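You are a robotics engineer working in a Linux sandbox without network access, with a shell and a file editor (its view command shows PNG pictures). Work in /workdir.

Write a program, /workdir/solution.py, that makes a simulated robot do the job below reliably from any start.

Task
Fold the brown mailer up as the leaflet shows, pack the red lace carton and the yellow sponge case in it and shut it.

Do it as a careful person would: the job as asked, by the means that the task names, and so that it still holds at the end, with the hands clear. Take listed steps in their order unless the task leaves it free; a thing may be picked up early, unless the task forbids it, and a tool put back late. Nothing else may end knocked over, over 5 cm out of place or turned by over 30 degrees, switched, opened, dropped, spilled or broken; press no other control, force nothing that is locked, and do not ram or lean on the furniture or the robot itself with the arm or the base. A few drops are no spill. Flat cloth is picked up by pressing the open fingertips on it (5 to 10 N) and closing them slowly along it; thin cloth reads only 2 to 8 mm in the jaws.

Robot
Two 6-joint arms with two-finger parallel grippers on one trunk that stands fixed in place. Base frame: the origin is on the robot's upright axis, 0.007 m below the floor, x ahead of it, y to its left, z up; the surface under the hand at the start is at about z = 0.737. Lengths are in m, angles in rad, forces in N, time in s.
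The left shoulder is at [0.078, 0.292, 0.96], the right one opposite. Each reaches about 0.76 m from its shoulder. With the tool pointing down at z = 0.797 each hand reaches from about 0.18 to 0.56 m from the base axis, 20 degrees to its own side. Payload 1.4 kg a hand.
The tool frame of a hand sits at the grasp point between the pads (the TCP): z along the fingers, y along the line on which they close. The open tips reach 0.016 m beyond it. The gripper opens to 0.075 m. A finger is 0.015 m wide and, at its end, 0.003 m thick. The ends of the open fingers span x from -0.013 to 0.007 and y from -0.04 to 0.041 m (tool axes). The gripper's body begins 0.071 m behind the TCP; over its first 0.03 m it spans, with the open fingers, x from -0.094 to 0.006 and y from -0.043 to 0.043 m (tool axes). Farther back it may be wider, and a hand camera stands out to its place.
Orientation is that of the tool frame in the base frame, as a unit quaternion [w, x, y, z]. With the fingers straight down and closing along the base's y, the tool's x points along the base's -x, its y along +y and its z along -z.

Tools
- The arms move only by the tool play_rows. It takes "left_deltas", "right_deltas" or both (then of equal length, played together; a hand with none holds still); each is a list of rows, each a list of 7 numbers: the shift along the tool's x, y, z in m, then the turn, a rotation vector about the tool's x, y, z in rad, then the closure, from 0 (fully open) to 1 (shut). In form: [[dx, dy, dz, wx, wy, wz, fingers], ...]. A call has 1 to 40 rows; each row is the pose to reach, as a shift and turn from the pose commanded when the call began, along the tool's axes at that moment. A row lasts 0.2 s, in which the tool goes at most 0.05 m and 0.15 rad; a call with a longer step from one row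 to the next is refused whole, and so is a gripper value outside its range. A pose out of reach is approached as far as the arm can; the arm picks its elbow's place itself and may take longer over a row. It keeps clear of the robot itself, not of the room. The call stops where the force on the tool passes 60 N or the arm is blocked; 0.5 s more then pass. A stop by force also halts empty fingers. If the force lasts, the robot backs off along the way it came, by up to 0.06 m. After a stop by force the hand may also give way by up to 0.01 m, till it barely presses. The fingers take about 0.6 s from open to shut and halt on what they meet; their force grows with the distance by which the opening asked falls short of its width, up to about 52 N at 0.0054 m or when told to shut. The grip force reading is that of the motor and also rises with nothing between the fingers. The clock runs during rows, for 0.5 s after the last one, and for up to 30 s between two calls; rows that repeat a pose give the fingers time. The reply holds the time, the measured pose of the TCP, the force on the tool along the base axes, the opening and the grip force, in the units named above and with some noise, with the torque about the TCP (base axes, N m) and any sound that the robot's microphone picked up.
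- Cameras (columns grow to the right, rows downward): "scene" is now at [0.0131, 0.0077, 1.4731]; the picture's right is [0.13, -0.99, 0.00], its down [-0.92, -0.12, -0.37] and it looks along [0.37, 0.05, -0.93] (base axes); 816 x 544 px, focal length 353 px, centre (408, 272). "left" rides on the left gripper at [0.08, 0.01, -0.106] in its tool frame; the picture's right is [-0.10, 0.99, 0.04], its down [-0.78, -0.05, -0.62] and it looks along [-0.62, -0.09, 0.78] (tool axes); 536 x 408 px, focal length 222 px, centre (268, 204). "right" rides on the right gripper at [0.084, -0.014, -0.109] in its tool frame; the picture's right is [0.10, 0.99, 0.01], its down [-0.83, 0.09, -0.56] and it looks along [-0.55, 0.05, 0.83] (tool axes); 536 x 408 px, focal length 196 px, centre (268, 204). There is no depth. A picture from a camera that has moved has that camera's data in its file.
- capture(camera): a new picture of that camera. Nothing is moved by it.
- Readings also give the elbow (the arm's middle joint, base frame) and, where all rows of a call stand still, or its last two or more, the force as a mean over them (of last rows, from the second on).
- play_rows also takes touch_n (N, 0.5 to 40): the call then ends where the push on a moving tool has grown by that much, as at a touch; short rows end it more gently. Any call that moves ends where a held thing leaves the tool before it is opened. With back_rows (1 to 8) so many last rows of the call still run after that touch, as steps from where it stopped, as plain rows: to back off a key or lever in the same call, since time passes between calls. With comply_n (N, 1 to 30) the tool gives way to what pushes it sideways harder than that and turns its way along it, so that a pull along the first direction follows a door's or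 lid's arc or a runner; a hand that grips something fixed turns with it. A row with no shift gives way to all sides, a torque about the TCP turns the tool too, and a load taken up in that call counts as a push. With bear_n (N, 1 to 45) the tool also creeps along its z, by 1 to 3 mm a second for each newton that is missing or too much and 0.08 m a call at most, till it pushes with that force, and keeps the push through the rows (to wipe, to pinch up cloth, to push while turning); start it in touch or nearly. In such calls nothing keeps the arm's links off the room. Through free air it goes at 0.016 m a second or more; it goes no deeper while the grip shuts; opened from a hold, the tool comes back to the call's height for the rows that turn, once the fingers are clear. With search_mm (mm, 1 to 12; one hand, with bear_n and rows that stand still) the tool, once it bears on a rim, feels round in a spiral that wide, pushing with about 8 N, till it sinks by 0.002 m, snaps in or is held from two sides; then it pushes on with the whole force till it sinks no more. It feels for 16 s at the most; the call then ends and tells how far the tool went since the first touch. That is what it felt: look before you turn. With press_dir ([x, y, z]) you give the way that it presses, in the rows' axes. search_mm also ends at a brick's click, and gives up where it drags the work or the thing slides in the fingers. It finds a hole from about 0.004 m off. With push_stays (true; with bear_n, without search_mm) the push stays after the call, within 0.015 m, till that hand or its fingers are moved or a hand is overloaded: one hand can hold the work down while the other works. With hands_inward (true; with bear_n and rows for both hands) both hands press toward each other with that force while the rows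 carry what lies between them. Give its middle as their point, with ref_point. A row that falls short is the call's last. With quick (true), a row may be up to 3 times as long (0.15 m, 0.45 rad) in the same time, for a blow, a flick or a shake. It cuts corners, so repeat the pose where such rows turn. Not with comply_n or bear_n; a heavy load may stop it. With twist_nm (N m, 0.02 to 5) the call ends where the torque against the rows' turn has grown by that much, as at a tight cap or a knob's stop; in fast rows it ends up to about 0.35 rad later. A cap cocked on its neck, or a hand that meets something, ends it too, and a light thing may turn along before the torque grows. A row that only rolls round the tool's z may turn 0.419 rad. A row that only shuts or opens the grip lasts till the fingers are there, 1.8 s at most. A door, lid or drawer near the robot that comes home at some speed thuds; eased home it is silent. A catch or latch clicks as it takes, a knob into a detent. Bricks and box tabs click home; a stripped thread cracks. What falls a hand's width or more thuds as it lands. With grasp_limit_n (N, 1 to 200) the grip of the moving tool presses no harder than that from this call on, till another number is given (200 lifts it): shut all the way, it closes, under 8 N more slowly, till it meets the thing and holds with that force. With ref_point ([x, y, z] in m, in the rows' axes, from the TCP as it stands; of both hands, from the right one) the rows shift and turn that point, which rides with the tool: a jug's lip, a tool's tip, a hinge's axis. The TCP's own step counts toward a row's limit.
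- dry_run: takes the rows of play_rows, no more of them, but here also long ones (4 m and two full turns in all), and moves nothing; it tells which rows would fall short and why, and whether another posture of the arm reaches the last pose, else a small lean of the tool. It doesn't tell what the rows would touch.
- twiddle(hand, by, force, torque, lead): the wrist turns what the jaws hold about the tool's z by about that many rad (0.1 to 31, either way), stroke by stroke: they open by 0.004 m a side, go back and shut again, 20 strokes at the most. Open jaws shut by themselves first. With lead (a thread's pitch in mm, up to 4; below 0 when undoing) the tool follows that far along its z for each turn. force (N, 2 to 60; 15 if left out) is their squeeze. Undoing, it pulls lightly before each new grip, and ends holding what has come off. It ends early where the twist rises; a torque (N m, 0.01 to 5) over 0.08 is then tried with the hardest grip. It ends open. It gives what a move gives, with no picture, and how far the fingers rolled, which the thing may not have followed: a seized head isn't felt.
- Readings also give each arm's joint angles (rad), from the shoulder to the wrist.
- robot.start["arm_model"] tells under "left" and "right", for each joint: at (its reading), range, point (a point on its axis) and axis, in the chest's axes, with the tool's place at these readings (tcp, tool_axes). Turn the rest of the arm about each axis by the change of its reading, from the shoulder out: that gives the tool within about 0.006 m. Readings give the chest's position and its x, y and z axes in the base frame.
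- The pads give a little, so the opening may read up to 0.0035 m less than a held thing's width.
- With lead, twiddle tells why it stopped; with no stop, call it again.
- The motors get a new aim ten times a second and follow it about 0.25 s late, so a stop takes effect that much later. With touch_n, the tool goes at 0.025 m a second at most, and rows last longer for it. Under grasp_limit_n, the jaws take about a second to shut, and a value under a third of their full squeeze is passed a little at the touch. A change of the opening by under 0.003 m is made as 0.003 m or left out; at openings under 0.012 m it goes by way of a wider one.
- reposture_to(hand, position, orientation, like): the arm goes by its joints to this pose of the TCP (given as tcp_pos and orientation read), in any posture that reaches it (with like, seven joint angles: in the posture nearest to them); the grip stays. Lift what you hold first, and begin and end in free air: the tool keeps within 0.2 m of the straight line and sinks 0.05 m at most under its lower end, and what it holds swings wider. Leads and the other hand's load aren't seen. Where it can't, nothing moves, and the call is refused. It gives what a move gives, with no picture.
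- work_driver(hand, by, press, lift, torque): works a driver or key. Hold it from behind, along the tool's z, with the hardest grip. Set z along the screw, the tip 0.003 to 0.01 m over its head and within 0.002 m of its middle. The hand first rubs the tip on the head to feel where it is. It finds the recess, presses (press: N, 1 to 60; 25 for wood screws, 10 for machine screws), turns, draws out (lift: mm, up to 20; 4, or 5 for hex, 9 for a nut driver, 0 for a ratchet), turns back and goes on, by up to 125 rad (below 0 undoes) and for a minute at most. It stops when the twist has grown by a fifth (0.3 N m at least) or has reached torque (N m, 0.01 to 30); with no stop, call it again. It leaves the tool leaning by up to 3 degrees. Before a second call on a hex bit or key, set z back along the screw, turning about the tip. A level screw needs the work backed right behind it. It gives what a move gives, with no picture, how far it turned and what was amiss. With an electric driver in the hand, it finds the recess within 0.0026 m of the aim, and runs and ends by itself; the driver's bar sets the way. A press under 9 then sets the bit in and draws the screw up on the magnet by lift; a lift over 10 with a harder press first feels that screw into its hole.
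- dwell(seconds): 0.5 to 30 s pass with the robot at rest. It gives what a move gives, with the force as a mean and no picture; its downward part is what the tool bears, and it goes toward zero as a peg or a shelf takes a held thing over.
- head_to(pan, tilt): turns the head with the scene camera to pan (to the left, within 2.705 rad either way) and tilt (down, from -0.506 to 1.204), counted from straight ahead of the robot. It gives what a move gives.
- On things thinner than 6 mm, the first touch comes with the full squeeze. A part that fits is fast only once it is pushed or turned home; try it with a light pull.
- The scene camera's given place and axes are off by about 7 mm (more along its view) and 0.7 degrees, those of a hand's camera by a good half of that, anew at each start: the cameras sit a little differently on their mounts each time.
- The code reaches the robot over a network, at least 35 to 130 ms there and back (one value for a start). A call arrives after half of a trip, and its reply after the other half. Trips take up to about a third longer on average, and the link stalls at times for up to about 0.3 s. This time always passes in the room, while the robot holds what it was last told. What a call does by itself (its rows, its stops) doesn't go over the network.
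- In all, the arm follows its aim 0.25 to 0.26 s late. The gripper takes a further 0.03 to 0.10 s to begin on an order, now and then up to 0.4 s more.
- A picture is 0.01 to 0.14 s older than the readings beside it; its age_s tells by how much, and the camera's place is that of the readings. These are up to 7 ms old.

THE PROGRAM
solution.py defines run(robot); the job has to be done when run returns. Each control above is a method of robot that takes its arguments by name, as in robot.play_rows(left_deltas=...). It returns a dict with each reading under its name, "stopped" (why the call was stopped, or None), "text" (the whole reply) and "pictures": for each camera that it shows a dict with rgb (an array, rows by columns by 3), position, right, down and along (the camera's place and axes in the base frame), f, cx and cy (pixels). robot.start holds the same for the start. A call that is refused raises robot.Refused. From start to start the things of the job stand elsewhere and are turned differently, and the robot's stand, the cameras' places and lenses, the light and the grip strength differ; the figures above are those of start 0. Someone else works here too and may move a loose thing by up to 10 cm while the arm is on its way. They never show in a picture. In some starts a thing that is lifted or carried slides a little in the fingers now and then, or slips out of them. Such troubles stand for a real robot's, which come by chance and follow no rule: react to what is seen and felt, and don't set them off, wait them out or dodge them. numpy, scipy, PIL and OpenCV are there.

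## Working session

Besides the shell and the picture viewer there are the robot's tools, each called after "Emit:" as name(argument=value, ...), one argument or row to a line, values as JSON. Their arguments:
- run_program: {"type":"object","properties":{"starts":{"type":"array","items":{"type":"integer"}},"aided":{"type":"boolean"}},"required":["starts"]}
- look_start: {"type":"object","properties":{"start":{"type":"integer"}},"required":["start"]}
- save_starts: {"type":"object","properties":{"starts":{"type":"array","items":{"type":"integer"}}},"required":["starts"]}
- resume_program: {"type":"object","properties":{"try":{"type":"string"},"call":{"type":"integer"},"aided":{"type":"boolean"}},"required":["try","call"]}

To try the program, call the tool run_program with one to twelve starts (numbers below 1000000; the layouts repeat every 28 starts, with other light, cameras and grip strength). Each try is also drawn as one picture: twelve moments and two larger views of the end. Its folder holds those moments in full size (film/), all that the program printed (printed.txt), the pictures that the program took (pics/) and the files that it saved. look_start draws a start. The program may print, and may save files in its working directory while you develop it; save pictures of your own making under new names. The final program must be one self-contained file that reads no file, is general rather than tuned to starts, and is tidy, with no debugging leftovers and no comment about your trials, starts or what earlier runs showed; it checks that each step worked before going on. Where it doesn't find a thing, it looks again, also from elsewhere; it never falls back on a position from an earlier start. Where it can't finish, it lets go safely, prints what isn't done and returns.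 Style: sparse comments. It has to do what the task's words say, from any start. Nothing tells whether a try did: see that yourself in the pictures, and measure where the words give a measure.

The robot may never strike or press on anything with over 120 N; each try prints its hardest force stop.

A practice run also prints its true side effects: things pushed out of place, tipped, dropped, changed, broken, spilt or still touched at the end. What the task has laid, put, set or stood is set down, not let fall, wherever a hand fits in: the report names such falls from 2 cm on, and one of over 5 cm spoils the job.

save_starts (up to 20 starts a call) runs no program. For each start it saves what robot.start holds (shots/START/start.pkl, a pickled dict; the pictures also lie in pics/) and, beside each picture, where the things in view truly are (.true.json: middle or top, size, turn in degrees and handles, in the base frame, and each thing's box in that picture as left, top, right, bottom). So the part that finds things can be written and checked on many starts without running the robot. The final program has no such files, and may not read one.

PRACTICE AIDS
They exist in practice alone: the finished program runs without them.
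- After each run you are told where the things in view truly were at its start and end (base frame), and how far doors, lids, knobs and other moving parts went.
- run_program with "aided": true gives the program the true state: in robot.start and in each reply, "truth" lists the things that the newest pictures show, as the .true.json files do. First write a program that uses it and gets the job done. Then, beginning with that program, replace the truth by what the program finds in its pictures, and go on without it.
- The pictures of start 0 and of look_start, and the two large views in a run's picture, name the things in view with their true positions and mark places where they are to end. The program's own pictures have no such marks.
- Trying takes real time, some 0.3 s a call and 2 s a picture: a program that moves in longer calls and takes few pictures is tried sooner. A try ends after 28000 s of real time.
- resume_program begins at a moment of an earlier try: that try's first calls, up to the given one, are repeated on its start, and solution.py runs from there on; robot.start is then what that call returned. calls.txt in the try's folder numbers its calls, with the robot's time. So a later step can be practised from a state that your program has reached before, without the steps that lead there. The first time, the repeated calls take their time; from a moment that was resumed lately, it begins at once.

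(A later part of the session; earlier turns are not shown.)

Emit:
run_program(
  starts=[316,317,318,319,320,321,322,323,324,325,326,327],
)

```text
start 316: the program ran to its end; ended at 658 s after 301 calls; force stops 0; side effects: none; picture: runs/153_start316/film.png
truly, at the start (base frame, m): brown mailer middle [0.315, -0.047, 0.725], turned -94.0 degrees; red lace carton middle [0.389, 0.291, 0.733], turned -83.0 degrees; brown mailer inside top [0.319, -0.047, 0.727], turned -94.0 degrees; yellow sponge case middle [0.299, -0.406, 0.733], turned 11.0 degrees; brown mailer left front ear middle [0.229, 0.095, 0.725], turned to -0.0 degrees (shut 90.0, open 0.0); brown mailer left outer wall middle [0.326, 0.093, 0.725], turned to 0.0 degrees (shut 90.0, open 0.0); brown mailer left wall top middle [0.329, 0.128, 0.725], turned to 0.0 degrees (shut 90.0, open 0.0); brown mailer right outer wall middle [0.305, -0.186, 0.725], turned to 0.0 degrees (shut 90.0, open 0.0); brown mailer front wall middle [0.218, -0.039, 0.725], turned to 0.0 degrees (shut 90.0, open 0.0); brown mailer left inner wall middle [0.331, 0.162, 0.725], turned to 0.0 degrees (shut 90.0, open 0.0); brown mailer right wall top middle [0.302, -0.221, 0.725], turned to 0.0 degrees (shut 90.0, open 0.0); brown mailer right front ear middle [0.209, -0.174, 0.725], turned to -0.0 degrees (shut 90.0, open 0.0); brown mailer right inner wall middle [0.3, -0.255, 0.725], turned to 0.0 degrees (shut 90.0, open 0.0); brown mailer right back ear middle [0.402, -0.188, 0.725], turned to 0.0 degrees (shut 90.0, open 0.0); brown mailer left back ear middle [0.422, 0.081, 0.725], turned to 0.0 degrees (shut 90.0, open 0.0); brown mailer back wall middle [0.413, -0.054, 0.725], turned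 to -0.0 degrees (shut 90.0, open 0.0)
truly, at the end (base frame, m): red lace carton middle [0.405, 0.002, 0.736], turned -2.0 degrees; yellow sponge case middle [0.409, -0.077, 0.736], turned -3.0 degrees; brown mailer right wall top middle [0.39, -0.142, 0.788], turned to 91.4 degrees (shut 90.0, open 0.0); brown mailer right outer wall middle [0.39, -0.145, 0.757], turned to 89.6 degrees (shut 90.0, open 0.0); brown mailer right inner wall middle [0.39, -0.138, 0.757], turned to 87.9 degrees (shut 90.0, open 0.0); brown mailer right lid wing middle [0.39, -0.134, 0.763], turned to 89.1 degrees (shut 90.0, open 0.0); brown mailer left wall top middle [0.399, 0.069, 0.788], turned to 91.2 degrees (shut 90.0, open 0.0); brown mailer left outer wall middle [0.399, 0.072, 0.757], turned to 89.6 degrees (shut 90.0, open 0.0); red t-shirt middle [0.642, -0.443, 0.756], its own corners (two of the hem, then the upper outer ends) [[0.563, -0.441, 0.725], [0.635, -0.439, 0.725], [0.682, -0.546, 0.725], [0.595, -0.362, 0.725]], the middle of its top edge [0.723, -0.474, 0.729], 20% lying open; brown mailer left inner wall middle [0.399, 0.065, 0.757], turned to 88.1 degrees (shut 90.0, open 0.0); brown mailer left lid wing middle [0.398, 0.061, 0.763], turned to 89.1 degrees (shut 90.0, open 0.0); brown mailer lid middle [0.395, -0.037, 0.786], turned to 90.9 degrees (shut 90.0, open 0.0); brown mailer front wall middle [0.327, -0.034, 0.757], turned to 89.2 degrees (shut 90.0, open 0.0); lace stud middle [0.659, 0.351, 0.741], turned -95.0 degrees; lace stud middle [0.663, 0.393, 0.741], turned -95.0 degrees; lace stud middle [0.655, 0.309, 0.741], turned -95.0 degrees
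truly, parts that move: brown mailer left front ear turns from 90 (shut) to 0 (open) degrees: -0 at the start, -29 to 148.8 on the way, 89.6 at the end; brown mailer left outer wall turns from 90 (shut) to 0 (open) degrees: 0 at the start, -0.1 to 90.4 on the way, 89.6 at the end; brown mailer left wall top turns from 90 (shut) to 0 (open) degrees: 0 at the start, 0 to 99.1 on the way, 91.2 at the end; brown mailer right outer wall turns from 90 (shut) to 0 (open) degrees: 0 at the start, 0 to 90.4 on the way, 89.6 at the end; brown mailer front wall turns from 90 (shut) to 0 (open) degrees: 0 at the start, 0 to 147.2 on the way, 89.2 at the end; brown mailer left inner wall turns from 90 (shut) to 0 (open) degrees: 0 at the start, 0 to 111.3 on the way, 88.1 at the end; brown mailer right wall top turns from 90 (shut) to 0 (open) degrees: 0 at the start, 0 to 99.3 on the way, 91.4 at the end; brown mailer right front ear turns from 90 (shut) to 0 (open) degrees: -0 at the start, -29 to 147.8 on the way, 89.6 at the end

start 317: the program ran to its end; ended at 645 s after 283 calls; force stops 0; side effects: none; picture: runs/153_start317/film.png
truly, at the start (base frame, m): brown mailer middle [0.374, -0.028, 0.739], turned -86.0 degrees; red lace carton middle [0.346, 0.283, 0.747], turned -129.0 degrees; brown mailer inside top [0.378, -0.028, 0.741], turned -86.0 degrees; yellow sponge case middle [0.363, -0.463, 0.747], turned 161.0 degrees; brown mailer right front ear middle [0.287, -0.169, 0.739], turned to -0.0 degrees (shut 90.0, open 0.0); brown mailer right inner wall middle [0.389, -0.237, 0.739], turned to 0.0 degrees (shut 90.0, open 0.0); brown mailer right wall top middle [0.386, -0.202, 0.739], turned to 0.0 degrees (shut 90.0, open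 0.0); brown mailer right outer wall middle [0.384, -0.168, 0.739], turned to 0.0 degrees (shut 90.0, open 0.0); brown mailer right back ear middle [0.48, -0.156, 0.739], turned to 0.0 degrees (shut 90.0, open 0.0); brown mailer front wall middle [0.276, -0.035, 0.739], turned to 0.0 degrees (shut 90.0, open 0.0); lace stud middle [0.609, 0.384, 0.755], turned -88.0 degrees; lace stud middle [0.61, 0.342, 0.755], turned -88.0 degrees; brown mailer back wall middle [0.472, -0.021, 0.739], turned to -0.0 degrees (shut 90.0, open 0.0); orange elastic lace middle [0.64, 0.384, 0.755]; brown mailer right lid wing middle [0.578, -0.134, 0.739], turned to 0.0 degrees (shut 90.0, open 0.0); brown mailer left inner wall middle [0.359, 0.181, 0.739], turned to 0.0 degrees (shut 90.0, open 0.0)
truly, at the end (base frame, m): red lace carton middle [0.413, 0.004, 0.75], turned 179.0 degrees; brown mailer right wall top middle [0.404, -0.142, 0.802], turned to 91.9 degrees (shut 90.0, open 0.0); brown mailer right outer wall middle [0.403, -0.145, 0.771], turned to 89.6 degrees (shut 90.0, open 0.0); brown mailer right inner wall middle [0.404, -0.138, 0.771], turned to 87.4 degrees (shut 90.0, open 0.0); brown mailer right lid wing middle [0.403, -0.134, 0.776], turned to 89.1 degrees (shut 90.0, open 0.0); brown mailer left wall top middle [0.405, 0.068, 0.802], turned to 91.6 degrees (shut 90.0, open 0.0); lace stud middle [0.611, 0.3, 0.755], turned -88.0 degrees; brown mailer left outer wall middle [0.405, 0.072, 0.771], turned to 89.6 degrees (shut 90.0, open 0.0); lace stud middle [0.612, 0.258, 0.755], turned -88.0 degrees; brown mailer left inner wall middle [0.405, 0.064, 0.771], turned to 87.7 degrees (shut 90.0, open 0.0); orange elastic lace middle [0.641, 0.342, 0.755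]; brown mailer front wall middle [0.337, -0.037, 0.771], turned to 89.2 degrees (shut 90.0, open 0.0); brown mailer lid middle [0.404, -0.037, 0.8], turned to 90.8 degrees (shut 90.0, open 0.0); orange elastic lace middle [0.642, 0.3, 0.755]; lace holder middle [0.642, 0.3, 0.745], turned -88.0 degrees; lace stud middle [0.614, 0.216, 0.755], turned -88.0 degrees
truly, parts that move: brown mailer right front ear turns from 90 (shut) to 0 (open) degrees: -0 at the start, -34.3 to 148.5 on the way, 89.6 at the end; brown mailer right inner wall turns from 90 (shut) to 0 (open) degrees: 0 at the start, 0 to 110.9 on the way, 87.4 at the end; brown mailer right wall top turns from 90 (shut) to 0 (open) degrees: 0 at the start, 0 to 98.8 on the way, 91.9 at the end; brown mailer right outer wall turns from 90 (shut) to 0 (open) degrees: 0 at the start, 0 to 90.4 on the way, 89.6 at the end; brown mailer right back ear turns from 90 (shut) to 0 (open) degrees: 0 at the start, 0 to 147.3 on the way, 89.6 at the end; brown mailer front wall turns from 90 (shut) to 0 (open) degrees: 0 at the start, 0 to 148.4 on the way, 89.2 at the end; brown mailer back wall turns from 90 (shut) to 0 (open) degrees: -0 at the start, -1.5 to 91.2 on the way, 91.2 at the end; brown mailer right lid wing turns from 90 (shut) to 0 (open) degrees: 0 at the start, 0 to 147.1 on the way, 89.1 at the end

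start 318: the program ran to its end; ended at 660 s after 311 calls; force stops 0; side effects: none; picture: runs/153_start318/film.png
truly, at the start (base frame, m): brown mailer middle [0.38, -0.124, 0.722], turned -82.0 degrees; red lace carton middle [0.434, 0.281, 0.729], turned 109.0 degrees; brown mailer inside top [0.384, -0.123, 0.723], turned -82.0 degrees; yellow sponge case middle [0.319, -0.49, 0.729], turned -118.0 degrees; brown mailer right front ear middle [0.302, -0.271, 0.722], turned to -0.0 degrees (shut 90.0, open 0.0); brown mailer right outer wall middle [0.399, -0.263, 0.722], turned to 0.0 degrees (shut 90.0, open 0.0); brown mailer front wall middle [0.283, -0.137, 0.722], turned to 0.0 degrees (shut 90.0, open 0.0); brown mailer right wall top middle [0.404, -0.297, 0.722], turned to 0.0 degrees (shut 90.0, open 0.0); brown mailer right inner wall middle [0.408, -0.331, 0.722], turned to 0.0 degrees (shut 90.0, open 0.0); brown mailer right back ear middle [0.494, -0.245, 0.722], turned to 0.0 degrees (shut 90.0, open 0.0); brown mailer back wall middle [0.477, -0.111, 0.722], turned to -0.0 degrees (shut 90.0, open 0.0); brown mailer left front ear middle [0.266, -0.003, 0.722], turned to -0.0 degrees (shut 90.0, open 0.0); brown mailer left outer wall middle [0.361, 0.015, 0.722], turned to 0.0 degrees (shut 90.0, open 0.0); brown mailer right lid wing middle [0.591, -0.217, 0.722], turned to 0.0 degrees (shut 90.0, open 0.0); brown mailer left wall top middle [0.357, 0.049, 0.722], turned to 0.0 degrees (shut 90.0, open 0.0); brown mailer lid middle [0.573, -0.098, 0.722], turned to 0.0 degrees (shut 90.0, open 0.0)
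truly, at the end (base frame, m): brown mailer middle [0.38, -0.041, 0.722], turned -91.0 degrees; red lace carton middle [0.389, -0.003, 0.732], turned 179.0 degrees; brown mailer inside top [0.384, -0.041, 0.723], turned -91.0 degrees; brown mailer right wall top middle [0.379, -0.146, 0.785], turned to 91.1 degrees (shut 90.0, open 0.0); brown mailer right outer wall middle [0.379, -0.15, 0.754], turned to 89.6 degrees (shut 90.0, open 0.0); brown mailer right inner wall middle [0.379, -0.143, 0.754], turned to 88.2 degrees (shut 90.0, open 0.0); brown mailer right lid wing middle [0.378, -0.139, 0.759], turned to 89.1 degrees (shut 90.0, open 0.0); brown mailer left wall top middle [0.381, 0.064, 0.785], turned to 90.1 degrees (shut 90.0, open 0.0); brown mailer left outer wall middle [0.381, 0.067, 0.754], turned to 89.6 degrees (shut 90.0, open 0.0); brown mailer left inner wall middle [0.381, 0.06, 0.754], turned to 89.2 degrees (shut 90.0, open 0.0); brown mailer left lid wing middle [0.38, 0.056, 0.759], turned to 89.1 degrees (shut 90.0, open 0.0); brown mailer lid middle [0.38, -0.041, 0.783], turned to 90.9 degrees (shut 90.0, open 0.0); brown mailer front wall middle [0.313, -0.04, 0.753], turned to 89.2 degrees (shut 90.0, open 0.0); brown mailer tuck flap middle [0.316, -0.04, 0.752], turned to 88.7 degrees (shut 90.0, open 0.0); brown mailer back wall middle [0.446, -0.042, 0.754], turned to 91.2 degrees (shut 90.0, open 0.0)
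truly, parts that move: brown mailer right front ear turns from 90 (shut) to 0 (open) degrees: -0 at the start, -33.5 to 149.7 on the way, 89.6 at the end; brown mailer right outer wall turns from 90 (shut) to 0 (open) degrees: 0 at the start, 0 to 90.4 on the way, 89.6 at the end; brown mailer front wall turns from 90 (shut) to 0 (open) degrees: 0 at the start, 0 to 148.2 on the way, 89.2 at the end; brown mailer right wall top turns from 90 (shut) to 0 (open) degrees: 0 at the start, 0 to 99.2 on the way, 91.1 at the end; brown mailer right inner wall turns from 90 (shut) to 0 (open) degrees: 0 at the start, 0 to 110.3 on the way, 88.2 at the end; brown mailer right back ear turns from 90 (shut) to 0 (open) degrees: 0 at the start, 0 to 148.2 on the way, 89.6 at the end; brown mailer back wall turns from 90 (shut) to 0 (open) degrees: -0 at the start, -0.6 to 91.2 on the way, 91.2 at the end; brown mailer left front ear turns from 90 (shut) to 0 (open) degrees: -0 at the start, -33.5 to 146.8 on the way, 89.6 at the end

start 319: the program ran to its end; ended at 625 s after 274 calls; force stops 0; side effects: none; picture: runs/153_start319/film.png
truly, at the start (base frame, m): brown mailer middle [0.399, -0.06, 0.73], turned -83.0 degrees; red lace carton middle [0.331, 0.341, 0.738], turned -103.0 degrees; brown mailer inside top [0.403, -0.06, 0.732], turned -83.0 degrees; yellow sponge case middle [0.519, -0.398, 0.738], turned 25.0 degrees; brown mailer left front ear middle [0.287, 0.063, 0.73], turned to -0.0 degrees (shut 90.0, open 0.0); brown mailer right front ear middle [0.319, -0.205, 0.73], turned to -0.0 degrees (shut 90.0, open 0.0); brown mailer front wall middle [0.302, -0.072, 0.73], turned to 0.0 degrees (shut 90.0, open 0.0); brown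 mailer left outer wall middle [0.383, 0.079, 0.73], turned to 0.0 degrees (shut 90.0, open 0.0); brown mailer left wall top middle [0.379, 0.114, 0.73], turned to 0.0 degrees (shut 90.0, open 0.0); brown mailer left inner wall middle [0.375, 0.148, 0.73], turned to 0.0 degrees (shut 90.0, open 0.0); brown mailer right outer wall middle [0.416, -0.199, 0.73], turned to 0.0 degrees (shut 90.0, open 0.0); brown mailer right wall top middle [0.42, -0.234, 0.73], turned to 0.0 degrees (shut 90.0, open 0.0); brown mailer right inner wall middle [0.424, -0.268, 0.73], turned to 0.0 degrees (shut 90.0, open 0.0); brown mailer left back ear middle [0.48, 0.085, 0.73], turned to 0.0 degrees (shut 90.0, open 0.0); brown mailer right back ear middle [0.511, -0.183, 0.73], turned to 0.0 degrees (shut 90.0, open 0.0); brown mailer back wall middle [0.497, -0.049, 0.73], turned to -0.0 degrees (shut 90.0, open 0.0)
truly, at the end (base frame, m): red lace carton middle [0.406, 0.03, 0.741], turned 179.0 degrees; brown mailer right wall top middle [0.396, -0.116, 0.793], turned to 90.8 degrees (shut 90.0, open 0.0); brown mailer right outer wall middle [0.396, -0.119, 0.762], turned to 89.6 degrees (shut 90.0, open 0.0); brown mailer left wall top middle [0.397, 0.095, 0.793], turned to 91.1 degrees (shut 90.0, open 0.0); brown mailer right inner wall middle [0.396, -0.112, 0.762], turned to 88.5 degrees (shut 90.0, open 0.0); brown mailer right lid wing middle [0.395, -0.108, 0.767], turned to 89.1 degrees (shut 90.0, open 0.0); brown mailer left outer wall middle [0.397, 0.098, 0.762], turned to 89.6 degrees (shut 90.0, open 0.0); brown mailer left inner wall middle [0.397, 0.091, 0.762], turned to 88.3 degrees (shut 90.0, open 0.0); lace stud middle [0.641, 0.443, 0.745], turned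 -84.0 degrees; lace stud middle [0.645, 0.401, 0.745], turned -84.0 degrees; lace stud middle [0.649, 0.36, 0.745], turned -84.0 degrees; lace stud middle [0.653, 0.318, 0.745], turned -84.0 degrees; orange elastic lace middle [0.671, 0.446, 0.745]; orange elastic lace middle [0.676, 0.405, 0.745]; lace stud middle [0.658, 0.276, 0.745], turned -84.0 degrees; brown mailer lid middle [0.397, -0.01, 0.791], turned to 90.9 degrees (shut 90.0, open 0.0)
truly, parts that move: brown mailer left front ear turns from 90 (shut) to 0 (open) degrees: -0 at the start, -43.4 to 147.1 on the way, 89.6 at the end; brown mailer right front ear turns from 90 (shut) to 0 (open) degrees: -0 at the start, -43.4 to 149.4 on the way, 89.6 at the end; brown mailer front wall turns from 90 (shut) to 0 (open) degrees: 0 at the start, 0 to 150.6 on the way, 89.2 at the end; brown mailer left outer wall turns from 90 (shut) to 0 (open) degrees: 0 at the start, -0.2 to 90.4 on the way, 89.6 at the end; brown mailer left wall top turns from 90 (shut) to 0 (open) degrees: 0 at the start, 0 to 98.9 on the way, 91.1 at the end; brown mailer left inner wall turns from 90 (shut) to 0 (open) degrees: 0 at the start, 0 to 100.5 on the way, 88.3 at the end; brown mailer right outer wall turns from 90 (shut) to 0 (open) degrees: 0 at the start, 0 to 90.4 on the way, 89.6 at the end; brown mailer right wall top turns from 90 (shut) to 0 (open) degrees: 0 at the start, 0 to 99.3 on the way, 90.8 at the end

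start 320: the program ran to its end; ended at 652 s after 293 calls; force stops 0; side effects: none; picture: runs/153_start320/film.png
truly, at the start (base frame, m): brown mailer middle [0.397, 0.002, 0.733], turned -72.0 degrees; red lace carton middle [0.347, 0.332, 0.74], turned -83.0 degrees; brown mailer inside top [0.401, 0.003, 0.734], turned -72.0 degrees; yellow sponge case middle [0.35, -0.339, 0.74], turned -41.0 degrees; brown mailer left outer wall middle [0.353, 0.135, 0.733], turned to 0.0 degrees (shut 90.0, open 0.0); brown mailer left front ear middle [0.263, 0.099, 0.733], turned to -0.0 degrees (shut 90.0, open 0.0); brown mailer left wall top middle [0.342, 0.168, 0.733], turned to 0.0 degrees (shut 90.0, open 0.0); brown mailer left inner wall middle [0.331, 0.2, 0.733], turned to 0.0 degrees (shut 90.0, open 0.0); brown mailer left back ear middle [0.446, 0.16, 0.733], turned to 0.0 degrees (shut 90.0, open 0.0); brown mailer front wall middle [0.304, -0.029, 0.733], turned to 0.0 degrees (shut 90.0, open 0.0); brown mailer right front ear middle [0.348, -0.157, 0.733], turned to -0.0 degrees (shut 90.0, open 0.0); brown mailer back wall middle [0.49, 0.033, 0.733], turned to -0.0 degrees (shut 90.0, open 0.0); brown mailer right outer wall middle [0.441, -0.131, 0.733], turned to 0.0 degrees (shut 90.0, open 0.0); brown mailer left lid wing middle [0.545, 0.178, 0.733], turned to 0.0 degrees (shut 90.0, open 0.0); brown mailer right wall top middle [0.452, -0.164, 0.733], turned to 0.0 degrees (shut 90.0, open 0.0); brown mailer right inner wall middle [0.463, -0.197, 0.733], turned to 0.0 degrees (shut 90.0, open 0.0)
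truly, at the end (base frame, m): brown mailer right wall top middle [0.41, -0.106, 0.796], turned to 91.8 degrees (shut 90.0, open 0.0); brown mailer left wall top middle [0.4, 0.104, 0.796], turned to 91.5 degrees (shut 90.0, open 0.0); lace stud middle [0.594, 0.451, 0.748], turned -84.0 degrees; brown mailer right outer wall middle [0.41, -0.109, 0.764], turned to 89.6 degrees (shut 90.0, open 0.0); brown mailer left outer wall middle [0.4, 0.107, 0.764], turned to 89.6 degrees (shut 90.0, open 0.0); lace stud middle [0.602, 0.368, 0.748], turned -84.0 degrees; lace stud middle [0.59, 0.493, 0.748], turned -84.0 degrees; brown mailer right inner wall middle [0.41, -0.102, 0.764], turned to 87.6 degrees (shut 90.0, open 0.0); brown mailer right lid wing middle [0.409, -0.098, 0.77], turned to 89.1 degrees (shut 90.0, open 0.0); brown mailer left inner wall middle [0.4, 0.1, 0.764], turned to 87.8 degrees (shut 90.0, open 0.0); brown mailer left lid wing middle [0.4, 0.096, 0.77], turned to 89.1 degrees (shut 90.0, open 0.0); lace stud middle [0.606, 0.326, 0.748], turned -84.0 degrees; lace holder middle [0.629, 0.413, 0.738], turned -85.0 degrees; brown mailer front wall middle [0.338, -0.004, 0.764], turned to 89.2 degrees (shut 90.0, open 0.0); brown mailer lid middle [0.405, -0.001, 0.793], turned to 90.9 degrees (shut 90.0, open 0.0)
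truly, parts that move: brown mailer left outer wall turns from 90 (shut) to 0 (open) degrees: 0 at the start, -0.1 to 90.4 on the way, 89.6 at the end; brown mailer left front ear turns from 90 (shut) to 0 (open) degrees: -0 at the start, -41.2 to 147.8 on the way, 89.6 at the end; brown mailer left wall top turns from 90 (shut) to 0 (open) degrees: 0 at the start, 0 to 99.2 on the way, 91.5 at the end; brown mailer left inner wall turns from 90 (shut) to 0 (open) degrees: 0 at the start, 0 to 111 on the way, 87.8 at the end; brown mailer left back ear turns from 90 (shut) to 0 (open) degrees: 0 at the start, 0 to 151.9 on the way, 89.6 at the end; brown mailer front wall turns from 90 (shut) to 0 (open) degrees: 0 at the start, 0 to 150 on the way, 89.2 at the end; brown mailer right front ear turns from 90 (shut) to 0 (open) degrees: -0 at the start, -41.2 to 148.3 on the way, 89.6 at the end; brown mailer back wall turns from 90 (shut) to 0 (open) degrees: -0 at the start, -0.1 to 91.2 on the way, 91.1 at the end

start 321: the program ran to its end; ended at 627 s after 281 calls; force stops 0; side effects: none; picture: runs/153_start321/film.png
truly, at the start (base frame, m): brown mailer middle [0.386, 0.013, 0.733], turned -95.0 degrees; red lace carton middle [0.41, 0.41, 0.741], turned 165.0 degrees; brown mailer inside top [0.39, 0.013, 0.735], turned -95.0 degrees; yellow sponge case middle [0.406, -0.316, 0.741], turned -24.0 degrees; brown mailer right front ear middle [0.278, -0.113, 0.733], turned to -0.0 degrees (shut 90.0, open 0.0); brown mailer right outer wall middle [0.374, -0.126, 0.733], turned to 0.0 degrees (shut 90.0, open 0.0); brown mailer right wall top middle [0.371, -0.161, 0.733], turned to 0.0 degrees (shut 90.0, open 0.0); brown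 mailer right inner wall middle [0.368, -0.195, 0.733], turned to 0.0 degrees (shut 90.0, open 0.0); brown mailer front wall middle [0.289, 0.022, 0.733], turned to 0.0 degrees (shut 90.0, open 0.0); brown mailer right back ear middle [0.471, -0.13, 0.733], turned to 0.0 degrees (shut 90.0, open 0.0); brown mailer back wall middle [0.484, 0.004, 0.733], turned to -0.0 degrees (shut 90.0, open 0.0); brown mailer right lid wing middle [0.571, -0.124, 0.733], turned to 0.0 degrees (shut 90.0, open 0.0); brown mailer left front ear middle [0.302, 0.156, 0.733], turned to -0.0 degrees (shut 90.0, open 0.0); brown mailer left outer wall middle [0.399, 0.153, 0.733], turned to 0.0 degrees (shut 90.0, open 0.0); brown mailer lid middle [0.58, -0.004, 0.733], turned to 0.0 degrees (shut 90.0, open 0.0); brown mailer left back ear middle [0.495, 0.139, 0.733], turned to 0.0 degrees (shut 90.0, open 0.0)
truly, at the end (base frame, m): brown mailer left wall top middle [0.391, 0.108, 0.796], turned to 90.4 degrees (shut 90.0, open 0.0); brown mailer left outer wall middle [0.391, 0.111, 0.765], turned to 89.6 degrees (shut 90.0, open 0.0); brown mailer right wall top middle [0.416, -0.101, 0.796], turned to 91.3 degrees (shut 90.0, open 0.0); brown mailer left inner wall middle [0.392, 0.104, 0.765], turned to 88.9 degrees (shut 90.0, open 0.0); brown mailer left lid wing middle [0.392, 0.1, 0.77], turned to 89.1 degrees (shut 90.0, open 0.0); brown mailer right outer wall middle [0.417, -0.104, 0.765], turned to 89.6 degrees (shut 90.0, open 0.0); brown mailer right inner wall middle [0.416, -0.097, 0.765], turned to 88.0 degrees (shut 90.0, open 0.0); brown mailer right lid wing middle [0.415, -0.093, 0.77], turned to 89.1 degrees (shut 90.0, open 0.0); brown mailer lid middle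 [0.404, 0.003, 0.794], turned to 91.0 degrees (shut 90.0, open 0.0); brown mailer front wall middle [0.337, -0.005, 0.765], turned to 89.3 degrees (shut 90.0, open 0.0); lace stud middle [0.693, 0.408, 0.749], turned -91.0 degrees; lace stud middle [0.693, 0.366, 0.749], turned -91.0 degrees; brown mailer tuck flap middle [0.34, -0.004, 0.764], turned to 88.6 degrees (shut 90.0, open 0.0); lace stud middle [0.694, 0.45, 0.749], turned -91.0 degrees; lace stud middle [0.692, 0.324, 0.749], turned -91.0 degrees; lace stud middle [0.692, 0.282, 0.749], turned -91.0 degrees
truly, parts that move: brown mailer right front ear turns from 90 (shut) to 0 (open) degrees: -0 at the start, -27.9 to 147.6 on the way, 89.6 at the end; brown mailer right outer wall turns from 90 (shut) to 0 (open) degrees: 0 at the start, 0 to 90.4 on the way, 89.6 at the end; brown mailer right wall top turns from 90 (shut) to 0 (open) degrees: 0 at the start, 0 to 98.9 on the way, 91.3 at the end; brown mailer right inner wall turns from 90 (shut) to 0 (open) degrees: 0 at the start, 0 to 110.7 on the way, 88 at the end; brown mailer front wall turns from 90 (shut) to 0 (open) degrees: 0 at the start, 0 to 147 on the way, 89.3 at the end; brown mailer right back ear turns from 90 (shut) to 0 (open) degrees: 0 at the start, 0 to 147.9 on the way, 90 at the end; brown mailer back wall turns from 90 (shut) to 0 (open) degrees: -0 at the start, -0.5 to 91.2 on the way, 91 at the end; brown mailer right lid wing turns from 90 (shut) to 0 (open) degrees: 0 at the start, 0 to 147.1 on the way, 89.1 at the end

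start 322: the program ran to its end; ended at 632 s after 277 calls; force stops 0; side effects: none; picture: runs/153_start322/film.png
truly, at the start (base frame, m): brown mailer middle [0.329, -0.085, 0.733], turned -99.0 degrees; red lace carton middle [0.373, 0.314, 0.741], turned 60.0 degrees; brown mailer inside top [0.333, -0.086, 0.735], turned -99.0 degrees; yellow sponge case middle [0.387, -0.413, 0.741], turned -34.0 degrees; brown mailer left front ear middle [0.255, 0.063, 0.733], turned to -0.0 degrees (shut 90.0, open 0.0); brown mailer left outer wall middle [0.351, 0.053, 0.733], turned to 0.0 degrees (shut 90.0, open 0.0); brown mailer left wall top middle [0.357, 0.087, 0.733], turned to 0.0 degrees (shut 90.0, open 0.0); brown mailer front wall middle [0.233, -0.07, 0.733], turned to 0.0 degrees (shut 90.0, open 0.0); brown mailer left inner wall middle [0.362, 0.121, 0.733], turned to 0.0 degrees (shut 90.0, open 0.0); brown mailer right outer wall middle [0.307, -0.224, 0.733], turned to 0.0 degrees (shut 90.0, open 0.0); brown mailer right front ear middle [0.213, -0.203, 0.733], turned to -0.0 degrees (shut 90.0, open 0.0); brown mailer right wall top middle [0.302, -0.258, 0.733], turned to 0.0 degrees (shut 90.0, open 0.0); brown mailer left back ear middle [0.446, 0.033, 0.733], turned to 0.0 degrees (shut 90.0, open 0.0); brown mailer right inner wall middle [0.297, -0.292, 0.733], turned to 0.0 degrees (shut 90.0, open 0.0); brown mailer right back ear middle [0.404, -0.234, 0.733], turned to 0.0 degrees (shut 90.0, open 0.0); brown mailer back wall middle [0.426, -0.101, 0.733], turned to -0.0 degrees (shut 90.0, open 0.0)
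truly, at the end (base frame, m): red lace carton middle [0.414, 0.036, 0.744], turned 0.0 degrees; brown mailer right wall top middle [0.403, -0.109, 0.796], turned to 91.6 degrees (shut 90.0, open 0.0); brown mailer left wall top middle [0.406, 0.101, 0.796], turned to 91.1 degrees (shut 90.0, open 0.0); brown mailer right outer wall middle [0.403, -0.112, 0.765], turned to 89.6 degrees (shut 90.0, open 0.0); brown mailer right inner wall middle [0.403, -0.105, 0.765], turned to 87.7 degrees (shut 90.0, open 0.0); brown mailer right lid wing middle [0.403, -0.101, 0.77], turned to 89.1 degrees (shut 90.0, open 0.0); brown mailer left outer wall middle [0.406, 0.105, 0.765], turned to 89.6 degrees (shut 90.0, open 0.0); brown mailer left inner wall middle [0.406, 0.098, 0.765], turned to 88.2 degrees (shut 90.0, open 0.0); lace stud middle [0.634, 0.345, 0.748], turned -89.0 degrees; lace stud middle [0.635, 0.303, 0.748], turned -89.0 degrees; orange elastic lace middle [0.665, 0.345, 0.748]; orange elastic lace middle [0.666, 0.303, 0.748]; brown mailer lid middle [0.405, -0.004, 0.794], turned to 90.9 degrees (shut 90.0, open 0.0); brown mailer front wall middle [0.338, -0.003, 0.764], turned to 89.2 degrees (shut 90.0, open 0.0); lace holder middle [0.667, 0.261, 0.739], turned -89.0 degrees; lace stud middle [0.696, 0.346, 0.748], turned 91.0 degrees
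truly, parts that move: brown mailer left front ear turns from 90 (shut) to 0 (open) degrees: -0 at the start, -26.9 to 149 on the way, 89.6 at the end; brown mailer left outer wall turns from 90 (shut) to 0 (open) degrees: 0 at the start, -0.1 to 90.4 on the way, 89.6 at the end; brown mailer left wall top turns from 90 (shut) to 0 (open) degrees: 0 at the start, 0 to 99.1 on the way, 91.1 at the end; brown mailer front wall turns from 90 (shut) to 0 (open) degrees: 0 at the start, 0 to 146 on the way, 89.2 at the end; brown mailer left inner wall turns from 90 (shut) to 0 (open) degrees: 0 at the start, 0 to 110.9 on the way, 88.2 at the end; brown mailer right outer wall turns from 90 (shut) to 0 (open) degrees: 0 at the start, 0 to 90.4 on the way, 89.6 at the end; brown mailer right front ear turns from 90 (shut) to 0 (open) degrees: -0 at the start, -26.9 to 147.8 on the way, 89.6 at the end; brown mailer right wall top turns from 90 (shut) to 0 (open) degrees: 0 at the start, 0 to 99.3 on the way, 91.6 at the end

start 323: the program ran to its end; ended at 690 s after 311 calls; force stops 0; side effects: none; picture: runs/153_start323/film.png
truly, at the start (base frame, m): brown mailer middle [0.36, -0.061, 0.74], turned -104.0 degrees; red lace carton middle [0.372, 0.286, 0.747], turned 100.0 degrees; brown mailer inside top [0.364, -0.062, 0.741], turned -104.0 degrees; yellow sponge case middle [0.391, -0.431, 0.747], turned -21.0 degrees; brown mailer right outer wall middle [0.327, -0.197, 0.74], turned to 0.0 degrees (shut 90.0, open 0.0); brown mailer right wall top middle [0.319, -0.231, 0.74], turned to 0.0 degrees (shut 90.0, open 0.0); brown mailer right inner wall middle [0.311, -0.264, 0.74], turned to 0.0 degrees (shut 90.0, open 0.0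); brown mailer right back ear middle [0.422, -0.214, 0.74], turned to 0.0 degrees (shut 90.0, open 0.0); brown mailer right front ear middle [0.234, -0.169, 0.74], turned to -0.0 degrees (shut 90.0, open 0.0); brown mailer left front ear middle [0.298, 0.093, 0.74], turned to -0.0 degrees (shut 90.0, open 0.0); brown mailer front wall middle [0.265, -0.038, 0.74], turned to 0.0 degrees (shut 90.0, open 0.0); brown mailer back wall middle [0.455, -0.084, 0.74], turned to -0.0 degrees (shut 90.0, open 0.0); brown mailer left outer wall middle [0.393, 0.075, 0.74], turned to 0.0 degrees (shut 90.0, open 0.0); brown mailer right lid wing middle [0.522, -0.224, 0.74], turned to 0.0 degrees (shut 90.0, open 0.0); brown mailer left wall top middle [0.401, 0.109, 0.74], turned to 0.0 degrees (shut 90.0, open 0.0); brown mailer left inner wall middle [0.409, 0.143, 0.74], turned to 0.0 degrees (shut 90.0, open 0.0)
truly, at the end (base frame, m): red lace carton middle [0.423, -0.003, 0.75], turned 178.0 degrees; brown mailer right wall top middle [0.407, -0.148, 0.803], turned to 91.5 degrees (shut 90.0, open 0.0); brown mailer right outer wall middle [0.407, -0.152, 0.772], turned to 89.6 degrees (shut 90.0, open 0.0); brown mailer right inner wall middle [0.408, -0.145, 0.772], turned to 87.8 degrees (shut 90.0, open 0.0); brown mailer right lid wing middle [0.407, -0.141, 0.777], turned to 89.1 degrees (shut 90.0, open 0.0); lace stud middle [0.615, 0.407, 0.755], turned -85.0 degrees; lace stud middle [0.619, 0.366, 0.755], turned -85.0 degrees; lace stud middle [0.623, 0.324, 0.755], turned -85.0 degrees; brown mailer left wall top middle [0.416, 0.062, 0.803], turned to 93.2 degrees (shut 90.0, open 0.0); lace stud middle [0.627, 0.282, 0.755], turned -85.0 degrees; brown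 mailer left outer wall middle [0.416, 0.065, 0.772], turned to 89.6 degrees (shut 90.0, open 0.0); brown mailer left inner wall middle [0.416, 0.058, 0.772], turned to 86.2 degrees (shut 90.0, open 0.0); brown mailer left lid wing middle [0.415, 0.054, 0.777], turned to 89.0 degrees (shut 90.0, open 0.0); brown mailer lid middle [0.412, -0.043, 0.801], turned to 90.9 degrees (shut 90.0, open 0.0); brown mailer front wall middle [0.345, -0.04, 0.771], turned to 89.2 degrees (shut 90.0, open 0.0); lace stud middle [0.631, 0.24, 0.755], turned -85.0 degrees
truly, parts that move: brown mailer right outer wall turns from 90 (shut) to 0 (open) degrees: 0 at the start, 0 to 90.3 on the way, 89.6 at the end; brown mailer right wall top turns from 90 (shut) to 0 (open) degrees: 0 at the start, 0 to 99.1 on the way, 91.5 at the end; brown mailer right inner wall turns from 90 (shut) to 0 (open) degrees: 0 at the start, 0 to 99.8 on the way, 87.8 at the end; brown mailer right back ear turns from 90 (shut) to 0 (open) degrees: 0 at the start, 0 to 146.8 on the way, 89.6 at the end; brown mailer right front ear turns from 90 (shut) to 0 (open) degrees: -0 at the start, -26.8 to 147.7 on the way, 89.6 at the end; brown mailer left front ear turns from 90 (shut) to 0 (open) degrees: -0 at the start, -26.8 to 148.5 on the way, 89.6 at the end; brown mailer front wall turns from 90 (shut) to 0 (open) degrees: 0 at the start, 0 to 146 on the way, 89.2 at the end; brown mailer back wall turns from 90 (shut) to 0 (open) degrees: -0 at the start, -0.1 to 91.2 on the way, 91.2 at the end

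start 324: the program ran to its end; ended at 624 s after 273 calls; force stops 0; side effects: none; picture: runs/153_start324/film.png
truly, at the start (base frame, m): brown mailer middle [0.379, -0.124, 0.729], turned -99.0 degrees; red lace carton middle [0.346, 0.31, 0.736], turned 36.0 degrees; brown mailer inside top [0.383, -0.124, 0.73], turned -99.0 degrees; yellow sponge case middle [0.463, -0.389, 0.736], turned -132.0 degrees; brown mailer left front ear middle [0.304, 0.025, 0.729], turned to -0.0 degrees (shut 90.0, open 0.0); brown mailer right outer wall middle [0.357, -0.262, 0.729], turned to 0.0 degrees (shut 90.0, open 0.0); brown mailer right front ear middle [0.262, -0.242, 0.729], turned to -0.0 degrees (shut 90.0, open 0.0); brown mailer right wall top middle [0.352, -0.296, 0.729], turned to 0.0 degrees (shut 90.0, open 0.0); brown mailer front wall middle [0.282, -0.108, 0.729], turned to 0.0 degrees (shut 90.0, open 0.0); brown mailer left outer wall middle [0.401, 0.015, 0.729], turned to 0.0 degrees (shut 90.0, open 0.0); brown mailer left wall top middle [0.406, 0.049, 0.729], turned to 0.0 degrees (shut 90.0, open 0.0); brown mailer left inner wall middle [0.412, 0.083, 0.729], turned to 0.0 degrees (shut 90.0, open 0.0); brown mailer right inner wall middle [0.346, -0.33, 0.729], turned to 0.0 degrees (shut 90.0, open 0.0); brown mailer right back ear middle [0.454, -0.272, 0.729], turned to 0.0 degrees (shut 90.0, open 0.0); brown mailer back wall middle [0.476, -0.139, 0.729], turned to -0.0 degrees (shut 90.0, open 0.0); brown mailer left back ear middle [0.496, -0.005, 0.729], turned to 0.0 degrees (shut 90.0, open 0.0)
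truly, at the end (base frame, m): red lace carton middle [0.4, 0.036, 0.739], turned -1.0 degrees; brown mailer right wall top middle [0.389, -0.11, 0.792], turned to 91.0 degrees (shut 90.0, open 0.0); brown mailer left wall top middle [0.392, 0.101, 0.792], turned to 92.2 degrees (shut 90.0, open 0.0); brown mailer right outer wall middle [0.389, -0.113, 0.761], turned to 89.6 degrees (shut 90.0, open 0.0); brown mailer left outer wall middle [0.392, 0.104, 0.761], turned to 89.6 degrees (shut 90.0, open 0.0); brown mailer right inner wall middle [0.389, -0.106, 0.761], turned to 88.3 degrees (shut 90.0, open 0.0); brown mailer right lid wing middle [0.389, -0.102, 0.766], turned to 89.1 degrees (shut 90.0, open 0.0); brown mailer left inner wall middle [0.392, 0.097, 0.761], turned to 87.1 degrees (shut 90.0, open 0.0); lace stud middle [0.644, 0.41, 0.744], turned -86.0 degrees; lace stud middle [0.653, 0.284, 0.744], turned -86.0 degrees; orange elastic lace middle [0.681, 0.328, 0.744]; lace stud middle [0.656, 0.242, 0.744], turned -86.0 degrees; brown mailer lid middle [0.391, -0.005, 0.79], turned to 90.8 degrees (shut 90.0, open 0.0); lace holder middle [0.681, 0.328, 0.734], turned -86.0 degrees; brown mailer front wall middle [0.324, -0.004, 0.76], turned to 89.2 degrees (shut 90.0, open 0.0); orange elastic lace middle [0.684, 0.286, 0.744]
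truly, parts that move: brown mailer left front ear turns from 90 (shut) to 0 (open) degrees: -0 at the start, -33.1 to 147.9 on the way, 90 at the end; brown mailer right outer wall turns from 90 (shut) to 0 (open) degrees: 0 at the start, -0.3 to 90.4 on the way, 89.6 at the end; brown mailer right front ear turns from 90 (shut) to 0 (open) degrees: -0 at the start, -33.1 to 148.6 on the way, 89.6 at the end; brown mailer right wall top turns from 90 (shut) to 0 (open) degrees: 0 at the start, 0 to 99.2 on the way, 91 at the end; brown mailer front wall turns from 90 (shut) to 0 (open) degrees: 0 at the start, 0 to 148.1 on the way, 89.2 at the end; brown mailer left outer wall turns from 90 (shut) to 0 (open) degrees: 0 at the start, -0.2 to 90.4 on the way, 89.6 at the end; brown mailer left wall top turns from 90 (shut) to 0 (open) degrees: 0 at the start, 0 to 99.1 on the way, 92.2 at the end; brown mailer left inner wall turns from 90 (shut) to 0 (open) degrees: 0 at the start, 0 to 110.4 on the way, 87.1 at the end

start 325: the program ran to its end; ended at 708 s after 329 calls; force stops 0; side effects: none; picture: runs/153_start325/film.png
truly, at the start (base frame, m): brown mailer middle [0.39, -0.028, 0.736], turned -96.0 degrees; red lace carton middle [0.543, 0.359, 0.743], turned 129.0 degrees; brown mailer inside top [0.394, -0.028, 0.737], turned -96.0 degrees; yellow sponge case middle [0.342, -0.357, 0.743], turned 151.0 degrees; brown mailer left wall top middle [0.407, 0.146, 0.736], turned to 0.0 degrees (shut 90.0, open 0.0); brown mailer left inner wall middle [0.41, 0.18, 0.736], turned to 0.0 degrees (shut 90.0, open 0.0); brown mailer left outer wall middle [0.404, 0.112, 0.736], turned to 0.0 degrees (shut 90.0, open 0.0);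 brown mailer left front ear middle [0.307, 0.116, 0.736], turned to -0.0 degrees (shut 90.0, open 0.0); brown mailer left back ear middle [0.499, 0.097, 0.736], turned to 0.0 degrees (shut 90.0, open 0.0); brown mailer right front ear middle [0.28, -0.152, 0.736], turned to -0.0 degrees (shut 90.0, open 0.0); brown mailer right outer wall middle [0.376, -0.167, 0.736], turned to 0.0 degrees (shut 90.0, open 0.0); brown mailer right wall top middle [0.372, -0.202, 0.736], turned to 0.0 degrees (shut 90.0, open 0.0); brown mailer front wall middle [0.292, -0.018, 0.736], turned to 0.0 degrees (shut 90.0, open 0.0); brown mailer right inner wall middle [0.369, -0.236, 0.736], turned to 0.0 degrees (shut 90.0, open 0.0); brown mailer back wall middle [0.487, -0.037, 0.736], turned to -0.0 degrees (shut 90.0, open 0.0); brown mailer right back ear middle [0.472, -0.171, 0.736], turned to 0.0 degrees (shut 90.0, open 0.0)
truly, at the end (base frame, m): brown mailer left wall top middle [0.422, 0.103, 0.799], turned to 91.0 degrees (shut 90.0, open 0.0); brown mailer right wall top middle [0.42, -0.107, 0.799], turned to 89.9 degrees (shut 90.0, open 0.0); brown mailer left outer wall middle [0.422, 0.106, 0.767], turned to 89.6 degrees (shut 90.0, open 0.0); brown mailer right outer wall middle [0.42, -0.111, 0.767], turned to 89.6 degrees (shut 90.0, open 0.0); brown mailer left inner wall middle [0.422, 0.099, 0.767], turned to 88.3 degrees (shut 90.0, open 0.0); brown mailer left lid wing middle [0.422, 0.095, 0.773], turned to 89.1 degrees (shut 90.0, open 0.0); brown mailer right inner wall middle [0.42, -0.104, 0.768], turned to 89.4 degrees (shut 90.0, open 0.0); brown mailer right lid wing middle [0.419, -0.1, 0.773], turned to 89.1 degrees (shut 90.0, open 0.0);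 red t-shirt middle [0.668, -0.388, 0.766], its own corners (two of the hem, then the upper outer ends) [[0.589, -0.384, 0.736], [0.661, -0.383, 0.735], [0.706, -0.491, 0.735], [0.622, -0.306, 0.735]], the middle of its top edge [0.748, -0.42, 0.739], 20% lying open; brown mailer front wall middle [0.354, -0.001, 0.767], turned to 89.2 degrees (shut 90.0, open 0.0); lace stud middle [0.684, 0.281, 0.751], turned -96.0 degrees; brown mailer lid middle [0.421, -0.002, 0.796], turned to 90.8 degrees (shut 90.0, open 0.0)
truly, parts that move: brown mailer left wall top turns from 90 (shut) to 0 (open) degrees: 0 at the start, 0 to 99.2 on the way, 91 at the end; brown mailer left inner wall turns from 90 (shut) to 0 (open) degrees: 0 at the start, 0 to 111.2 on the way, 88.3 at the end; brown mailer left outer wall turns from 90 (shut) to 0 (open) degrees: 0 at the start, 0 to 90.4 on the way, 89.6 at the end; brown mailer left front ear turns from 90 (shut) to 0 (open) degrees: -0 at the start, -27.9 to 147.8 on the way, 89.6 at the end; brown mailer left back ear turns from 90 (shut) to 0 (open) degrees: 0 at the start, 0 to 145.5 on the way, 89.6 at the end; brown mailer right front ear turns from 90 (shut) to 0 (open) degrees: -0 at the start, -27.9 to 148.2 on the way, 89.6 at the end; brown mailer right outer wall turns from 90 (shut) to 0 (open) degrees: 0 at the start, -0.2 to 90.4 on the way, 89.6 at the end; brown mailer right wall top turns from 90 (shut) to 0 (open) degrees: 0 at the start, 0 to 98.9 on the way, 89.9 at the end

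start 326: the program ran to its end; ended at 638 s after 287 calls; force stops 0; side effects: none; picture: runs/153_start326/film.png
truly, at the start (base frame, m): brown mailer middle [0.41, -0.029, 0.739], turned -85.0 degrees; red lace carton middle [0.387, 0.351, 0.747], turned -153.0 degrees; brown mailer inside top [0.414, -0.029, 0.741], turned -85.0 degrees; yellow sponge case middle [0.389, -0.376, 0.747], turned 29.0 degrees; brown mailer left front ear middle [0.302, 0.097, 0.739], turned to -0.0 degrees (shut 90.0, open 0.0); brown mailer right front ear middle [0.325, -0.172, 0.739], turned to -0.0 degrees (shut 90.0, open 0.0); brown mailer right outer wall middle [0.421, -0.169, 0.739], turned to 0.0 degrees (shut 90.0, open 0.0); brown mailer right wall top middle [0.424, -0.204, 0.739], turned to 0.0 degrees (shut 90.0, open 0.0); brown mailer left outer wall middle [0.398, 0.11, 0.739], turned to 0.0 degrees (shut 90.0, open 0.0); brown mailer left wall top middle [0.395, 0.145, 0.739], turned to 0.0 degrees (shut 90.0, open 0.0); brown mailer right inner wall middle [0.427, -0.238, 0.739], turned to 0.0 degrees (shut 90.0, open 0.0); brown mailer left inner wall middle [0.393, 0.179, 0.739], turned to 0.0 degrees (shut 90.0, open 0.0); brown mailer front wall middle [0.312, -0.037, 0.739], turned to 0.0 degrees (shut 90.0, open 0.0); brown mailer right back ear middle [0.517, -0.156, 0.739], turned to 0.0 degrees (shut 90.0, open 0.0); brown mailer left back ear middle [0.495, 0.113, 0.739], turned to 0.0 degrees (shut 90.0, open 0.0); brown mailer back wall middle [0.508, -0.021, 0.739], turned to -0.0 degrees (shut 90.0, open 0.0)
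truly, at the end (base frame, m): red lace carton middle [0.385, -0.004, 0.75], turned -176.0 degrees; brown mailer right wall top middle [0.385, -0.149, 0.802], turned to 91.2 degrees (shut 90.0, open 0.0); brown mailer right outer wall middle [0.385, -0.153, 0.771], turned to 89.6 degrees (shut 90.0, open 0.0); brown mailer right inner wall middle [0.384, -0.146, 0.771], turned to 88.2 degrees (shut 90.0, open 0.0); brown mailer right lid wing middle [0.384, -0.141, 0.776], turned to 90.7 degrees (shut 90.0, open 0.0); brown mailer left wall top middle [0.371, 0.061, 0.802], turned to 89.4 degrees (shut 90.0, open 0.0); brown mailer left outer wall middle [0.371, 0.064, 0.771], turned to 89.6 degrees (shut 90.0, open 0.0); brown mailer front wall middle [0.311, -0.049, 0.77], turned to 89.2 degrees (shut 90.0, open 0.0); brown mailer lid middle [0.378, -0.044, 0.8], turned to 90.9 degrees (shut 90.0, open 0.0); brown mailer left inner wall middle [0.371, 0.057, 0.771], turned to 89.9 degrees (shut 90.0, open 0.0); lace stud middle [0.649, 0.373, 0.754], turned -91.0 degrees; lace stud middle [0.65, 0.415, 0.754], turned -91.0 degrees; lace stud middle [0.651, 0.457, 0.754], turned -91.0 degrees; lace stud middle [0.647, 0.289, 0.754], turned -91.0 degrees; brown mailer back wall middle [0.444, -0.04, 0.771], turned to 91.2 degrees (shut 90.0, open 0.0); red t-shirt middle [0.689, -0.379, 0.77], its own corners (two of the hem, then the upper outer ends) [[0.61, -0.381, 0.739], [0.682, -0.375, 0.739], [0.735, -0.478, 0.739], [0.636, -0.301, 0.739]], the middle of its top edge [0.772, -0.403, 0.743], 20% lying open
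truly, parts that move: brown mailer left front ear turns from 90 (shut) to 0 (open) degrees: -0 at the start, -27.9 to 147.6 on the way, 89.6 at the end; brown mailer right front ear turns from 90 (shut) to 0 (open) degrees: -0 at the start, -27.9 to 148.5 on the way, 89.6 at the end; brown mailer right outer wall turns from 90 (shut) to 0 (open) degrees: 0 at the start, 0 to 90.4 on the way, 89.6 at the end; brown mailer right wall top turns from 90 (shut) to 0 (open) degrees: 0 at the start, 0 to 99.2 on the way, 91.2 at the end; brown mailer left outer wall turns from 90 (shut) to 0 (open) degrees: 0 at the start, -0.2 to 90.3 on the way, 89.6 at the end; brown mailer left wall top turns from 90 (shut) to 0 (open) degrees: 0 at the start, 0 to 97 on the way, 89.4 at the end; brown mailer right inner wall turns from 90 (shut) to 0 (open) degrees: 0 at the start, 0 to 110.7 on the way, 88.2 at the end; brown mailer left inner wall turns from 90 (shut) to 0 (open) degrees: 0 at the start, 0 to 111.2 on the way, 89.9 at the end

start 327: the program ran to its end; ended at 695 s after 312 calls; force stops 0; side effects: none; picture: runs/153_start327/film.png
truly, at the start (base frame, m): brown mailer middle [0.389, 0.043, 0.727], turned -97.0 degrees; red lace carton middle [0.337, 0.441, 0.734], turned -78.0 degrees; brown mailer inside top [0.393, 0.043, 0.728], turned -97.0 degrees; yellow sponge case middle [0.445, -0.331, 0.734], turned -75.0 degrees; brown mailer left front ear middle [0.31, 0.189, 0.727], turned to -0.0 degrees (shut 90.0, open 0.0); brown mailer left outer wall middle [0.406, 0.182, 0.727], turned to 0.0 degrees (shut 90.0, open 0.0); brown mailer left wall top middle [0.411, 0.217, 0.727], turned to 0.0 degrees (shut 90.0, open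 0.0); brown mailer left inner wall middle [0.415, 0.251, 0.727], turned to 0.0 degrees (shut 90.0, open 0.0); brown mailer front wall middle [0.292, 0.056, 0.727], turned to 0.0 degrees (shut 90.0, open 0.0); brown mailer left back ear middle [0.502, 0.165, 0.727], turned to 0.0 degrees (shut 90.0, open 0.0); brown mailer back wall middle [0.486, 0.031, 0.727], turned to -0.0 degrees (shut 90.0, open 0.0); brown mailer left lid wing middle [0.599, 0.139, 0.727], turned to 0.0 degrees (shut 90.0, open 0.0); brown mailer right front ear middle [0.276, -0.078, 0.727], turned to -0.0 degrees (shut 90.0, open 0.0); brown mailer right outer wall middle [0.372, -0.095, 0.727], turned to 0.0 degrees (shut 90.0, open 0.0); brown mailer lid middle [0.582, 0.019, 0.727], turned to 0.0 degrees (shut 90.0, open 0.0); brown mailer right back ear middle [0.468, -0.102, 0.727], turned to 0.0 degrees (shut 90.0, open 0.0)
truly, at the end (base frame, m): brown mailer left wall top middle [0.4, 0.111, 0.79], turned to 91.3 degrees (shut 90.0, open 0.0); brown mailer right wall top middle [0.412, -0.099, 0.79], turned to 90.4 degrees (shut 90.0, open 0.0); brown mailer left outer wall middle [0.4, 0.115, 0.759], turned to 89.6 degrees (shut 90.0, open 0.0); brown mailer left inner wall middle [0.4, 0.107, 0.759], turned to 88.1 degrees (shut 90.0, open 0.0); brown mailer left lid wing middle [0.4, 0.103, 0.764], turned to 89.1 degrees (shut 90.0, open 0.0); brown mailer right outer wall middle [0.412, -0.102, 0.759], turned to 89.6 degrees (shut 90.0, open 0.0); brown mailer right inner wall middle [0.411, -0.095, 0.759], turned to 89.0 degrees (shut 90.0, open 0.0); brown mailer right lid wing middle [0.411, -0.091, 0.764], turned to 89.1 degrees (shut 90.0, open 0.0); lace stud middle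 [0.651, 0.417, 0.742], turned -84.0 degrees; lace stud middle [0.655, 0.375, 0.742], turned -84.0 degrees; lace stud middle [0.643, 0.5, 0.742], turned -84.0 degrees; brown mailer lid middle [0.406, 0.006, 0.788], turned to 90.9 degrees (shut 90.0, open 0.0); brown mailer front wall middle [0.339, 0.002, 0.758], turned to 89.2 degrees (shut 90.0, open 0.0); lace holder middle [0.681, 0.42, 0.732], turned -84.0 degrees
truly, parts that move: brown mailer left front ear turns from 90 (shut) to 0 (open) degrees: -0 at the start, -30.5 to 148.2 on the way, 89.6 at the end; brown mailer left outer wall turns from 90 (shut) to 0 (open) degrees: 0 at the start, -0.3 to 90.4 on the way, 89.6 at the end; brown mailer left wall top turns from 90 (shut) to 0 (open) degrees: 0 at the start, -0.1 to 99.4 on the way, 91.3 at the end; brown mailer left inner wall turns from 90 (shut) to 0 (open) degrees: 0 at the start, -0.1 to 110.7 on the way, 88.1 at the end; brown mailer front wall turns from 90 (shut) to 0 (open) degrees: 0 at the start, 0 to 147.6 on the way, 89.2 at the end; brown mailer left back ear turns from 90 (shut) to 0 (open) degrees: 0 at the start, 0 to 150.1 on the way, 89.6 at the end; brown mailer back wall turns from 90 (shut) to 0 (open) degrees: -0 at the start, -0.3 to 91.2 on the way, 91.2 at the end; brown mailer left lid wing turns from 90 (shut) to 0 (open) degrees: 0 at the start, 0 to 150 on the way, 89.1 at the end
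```

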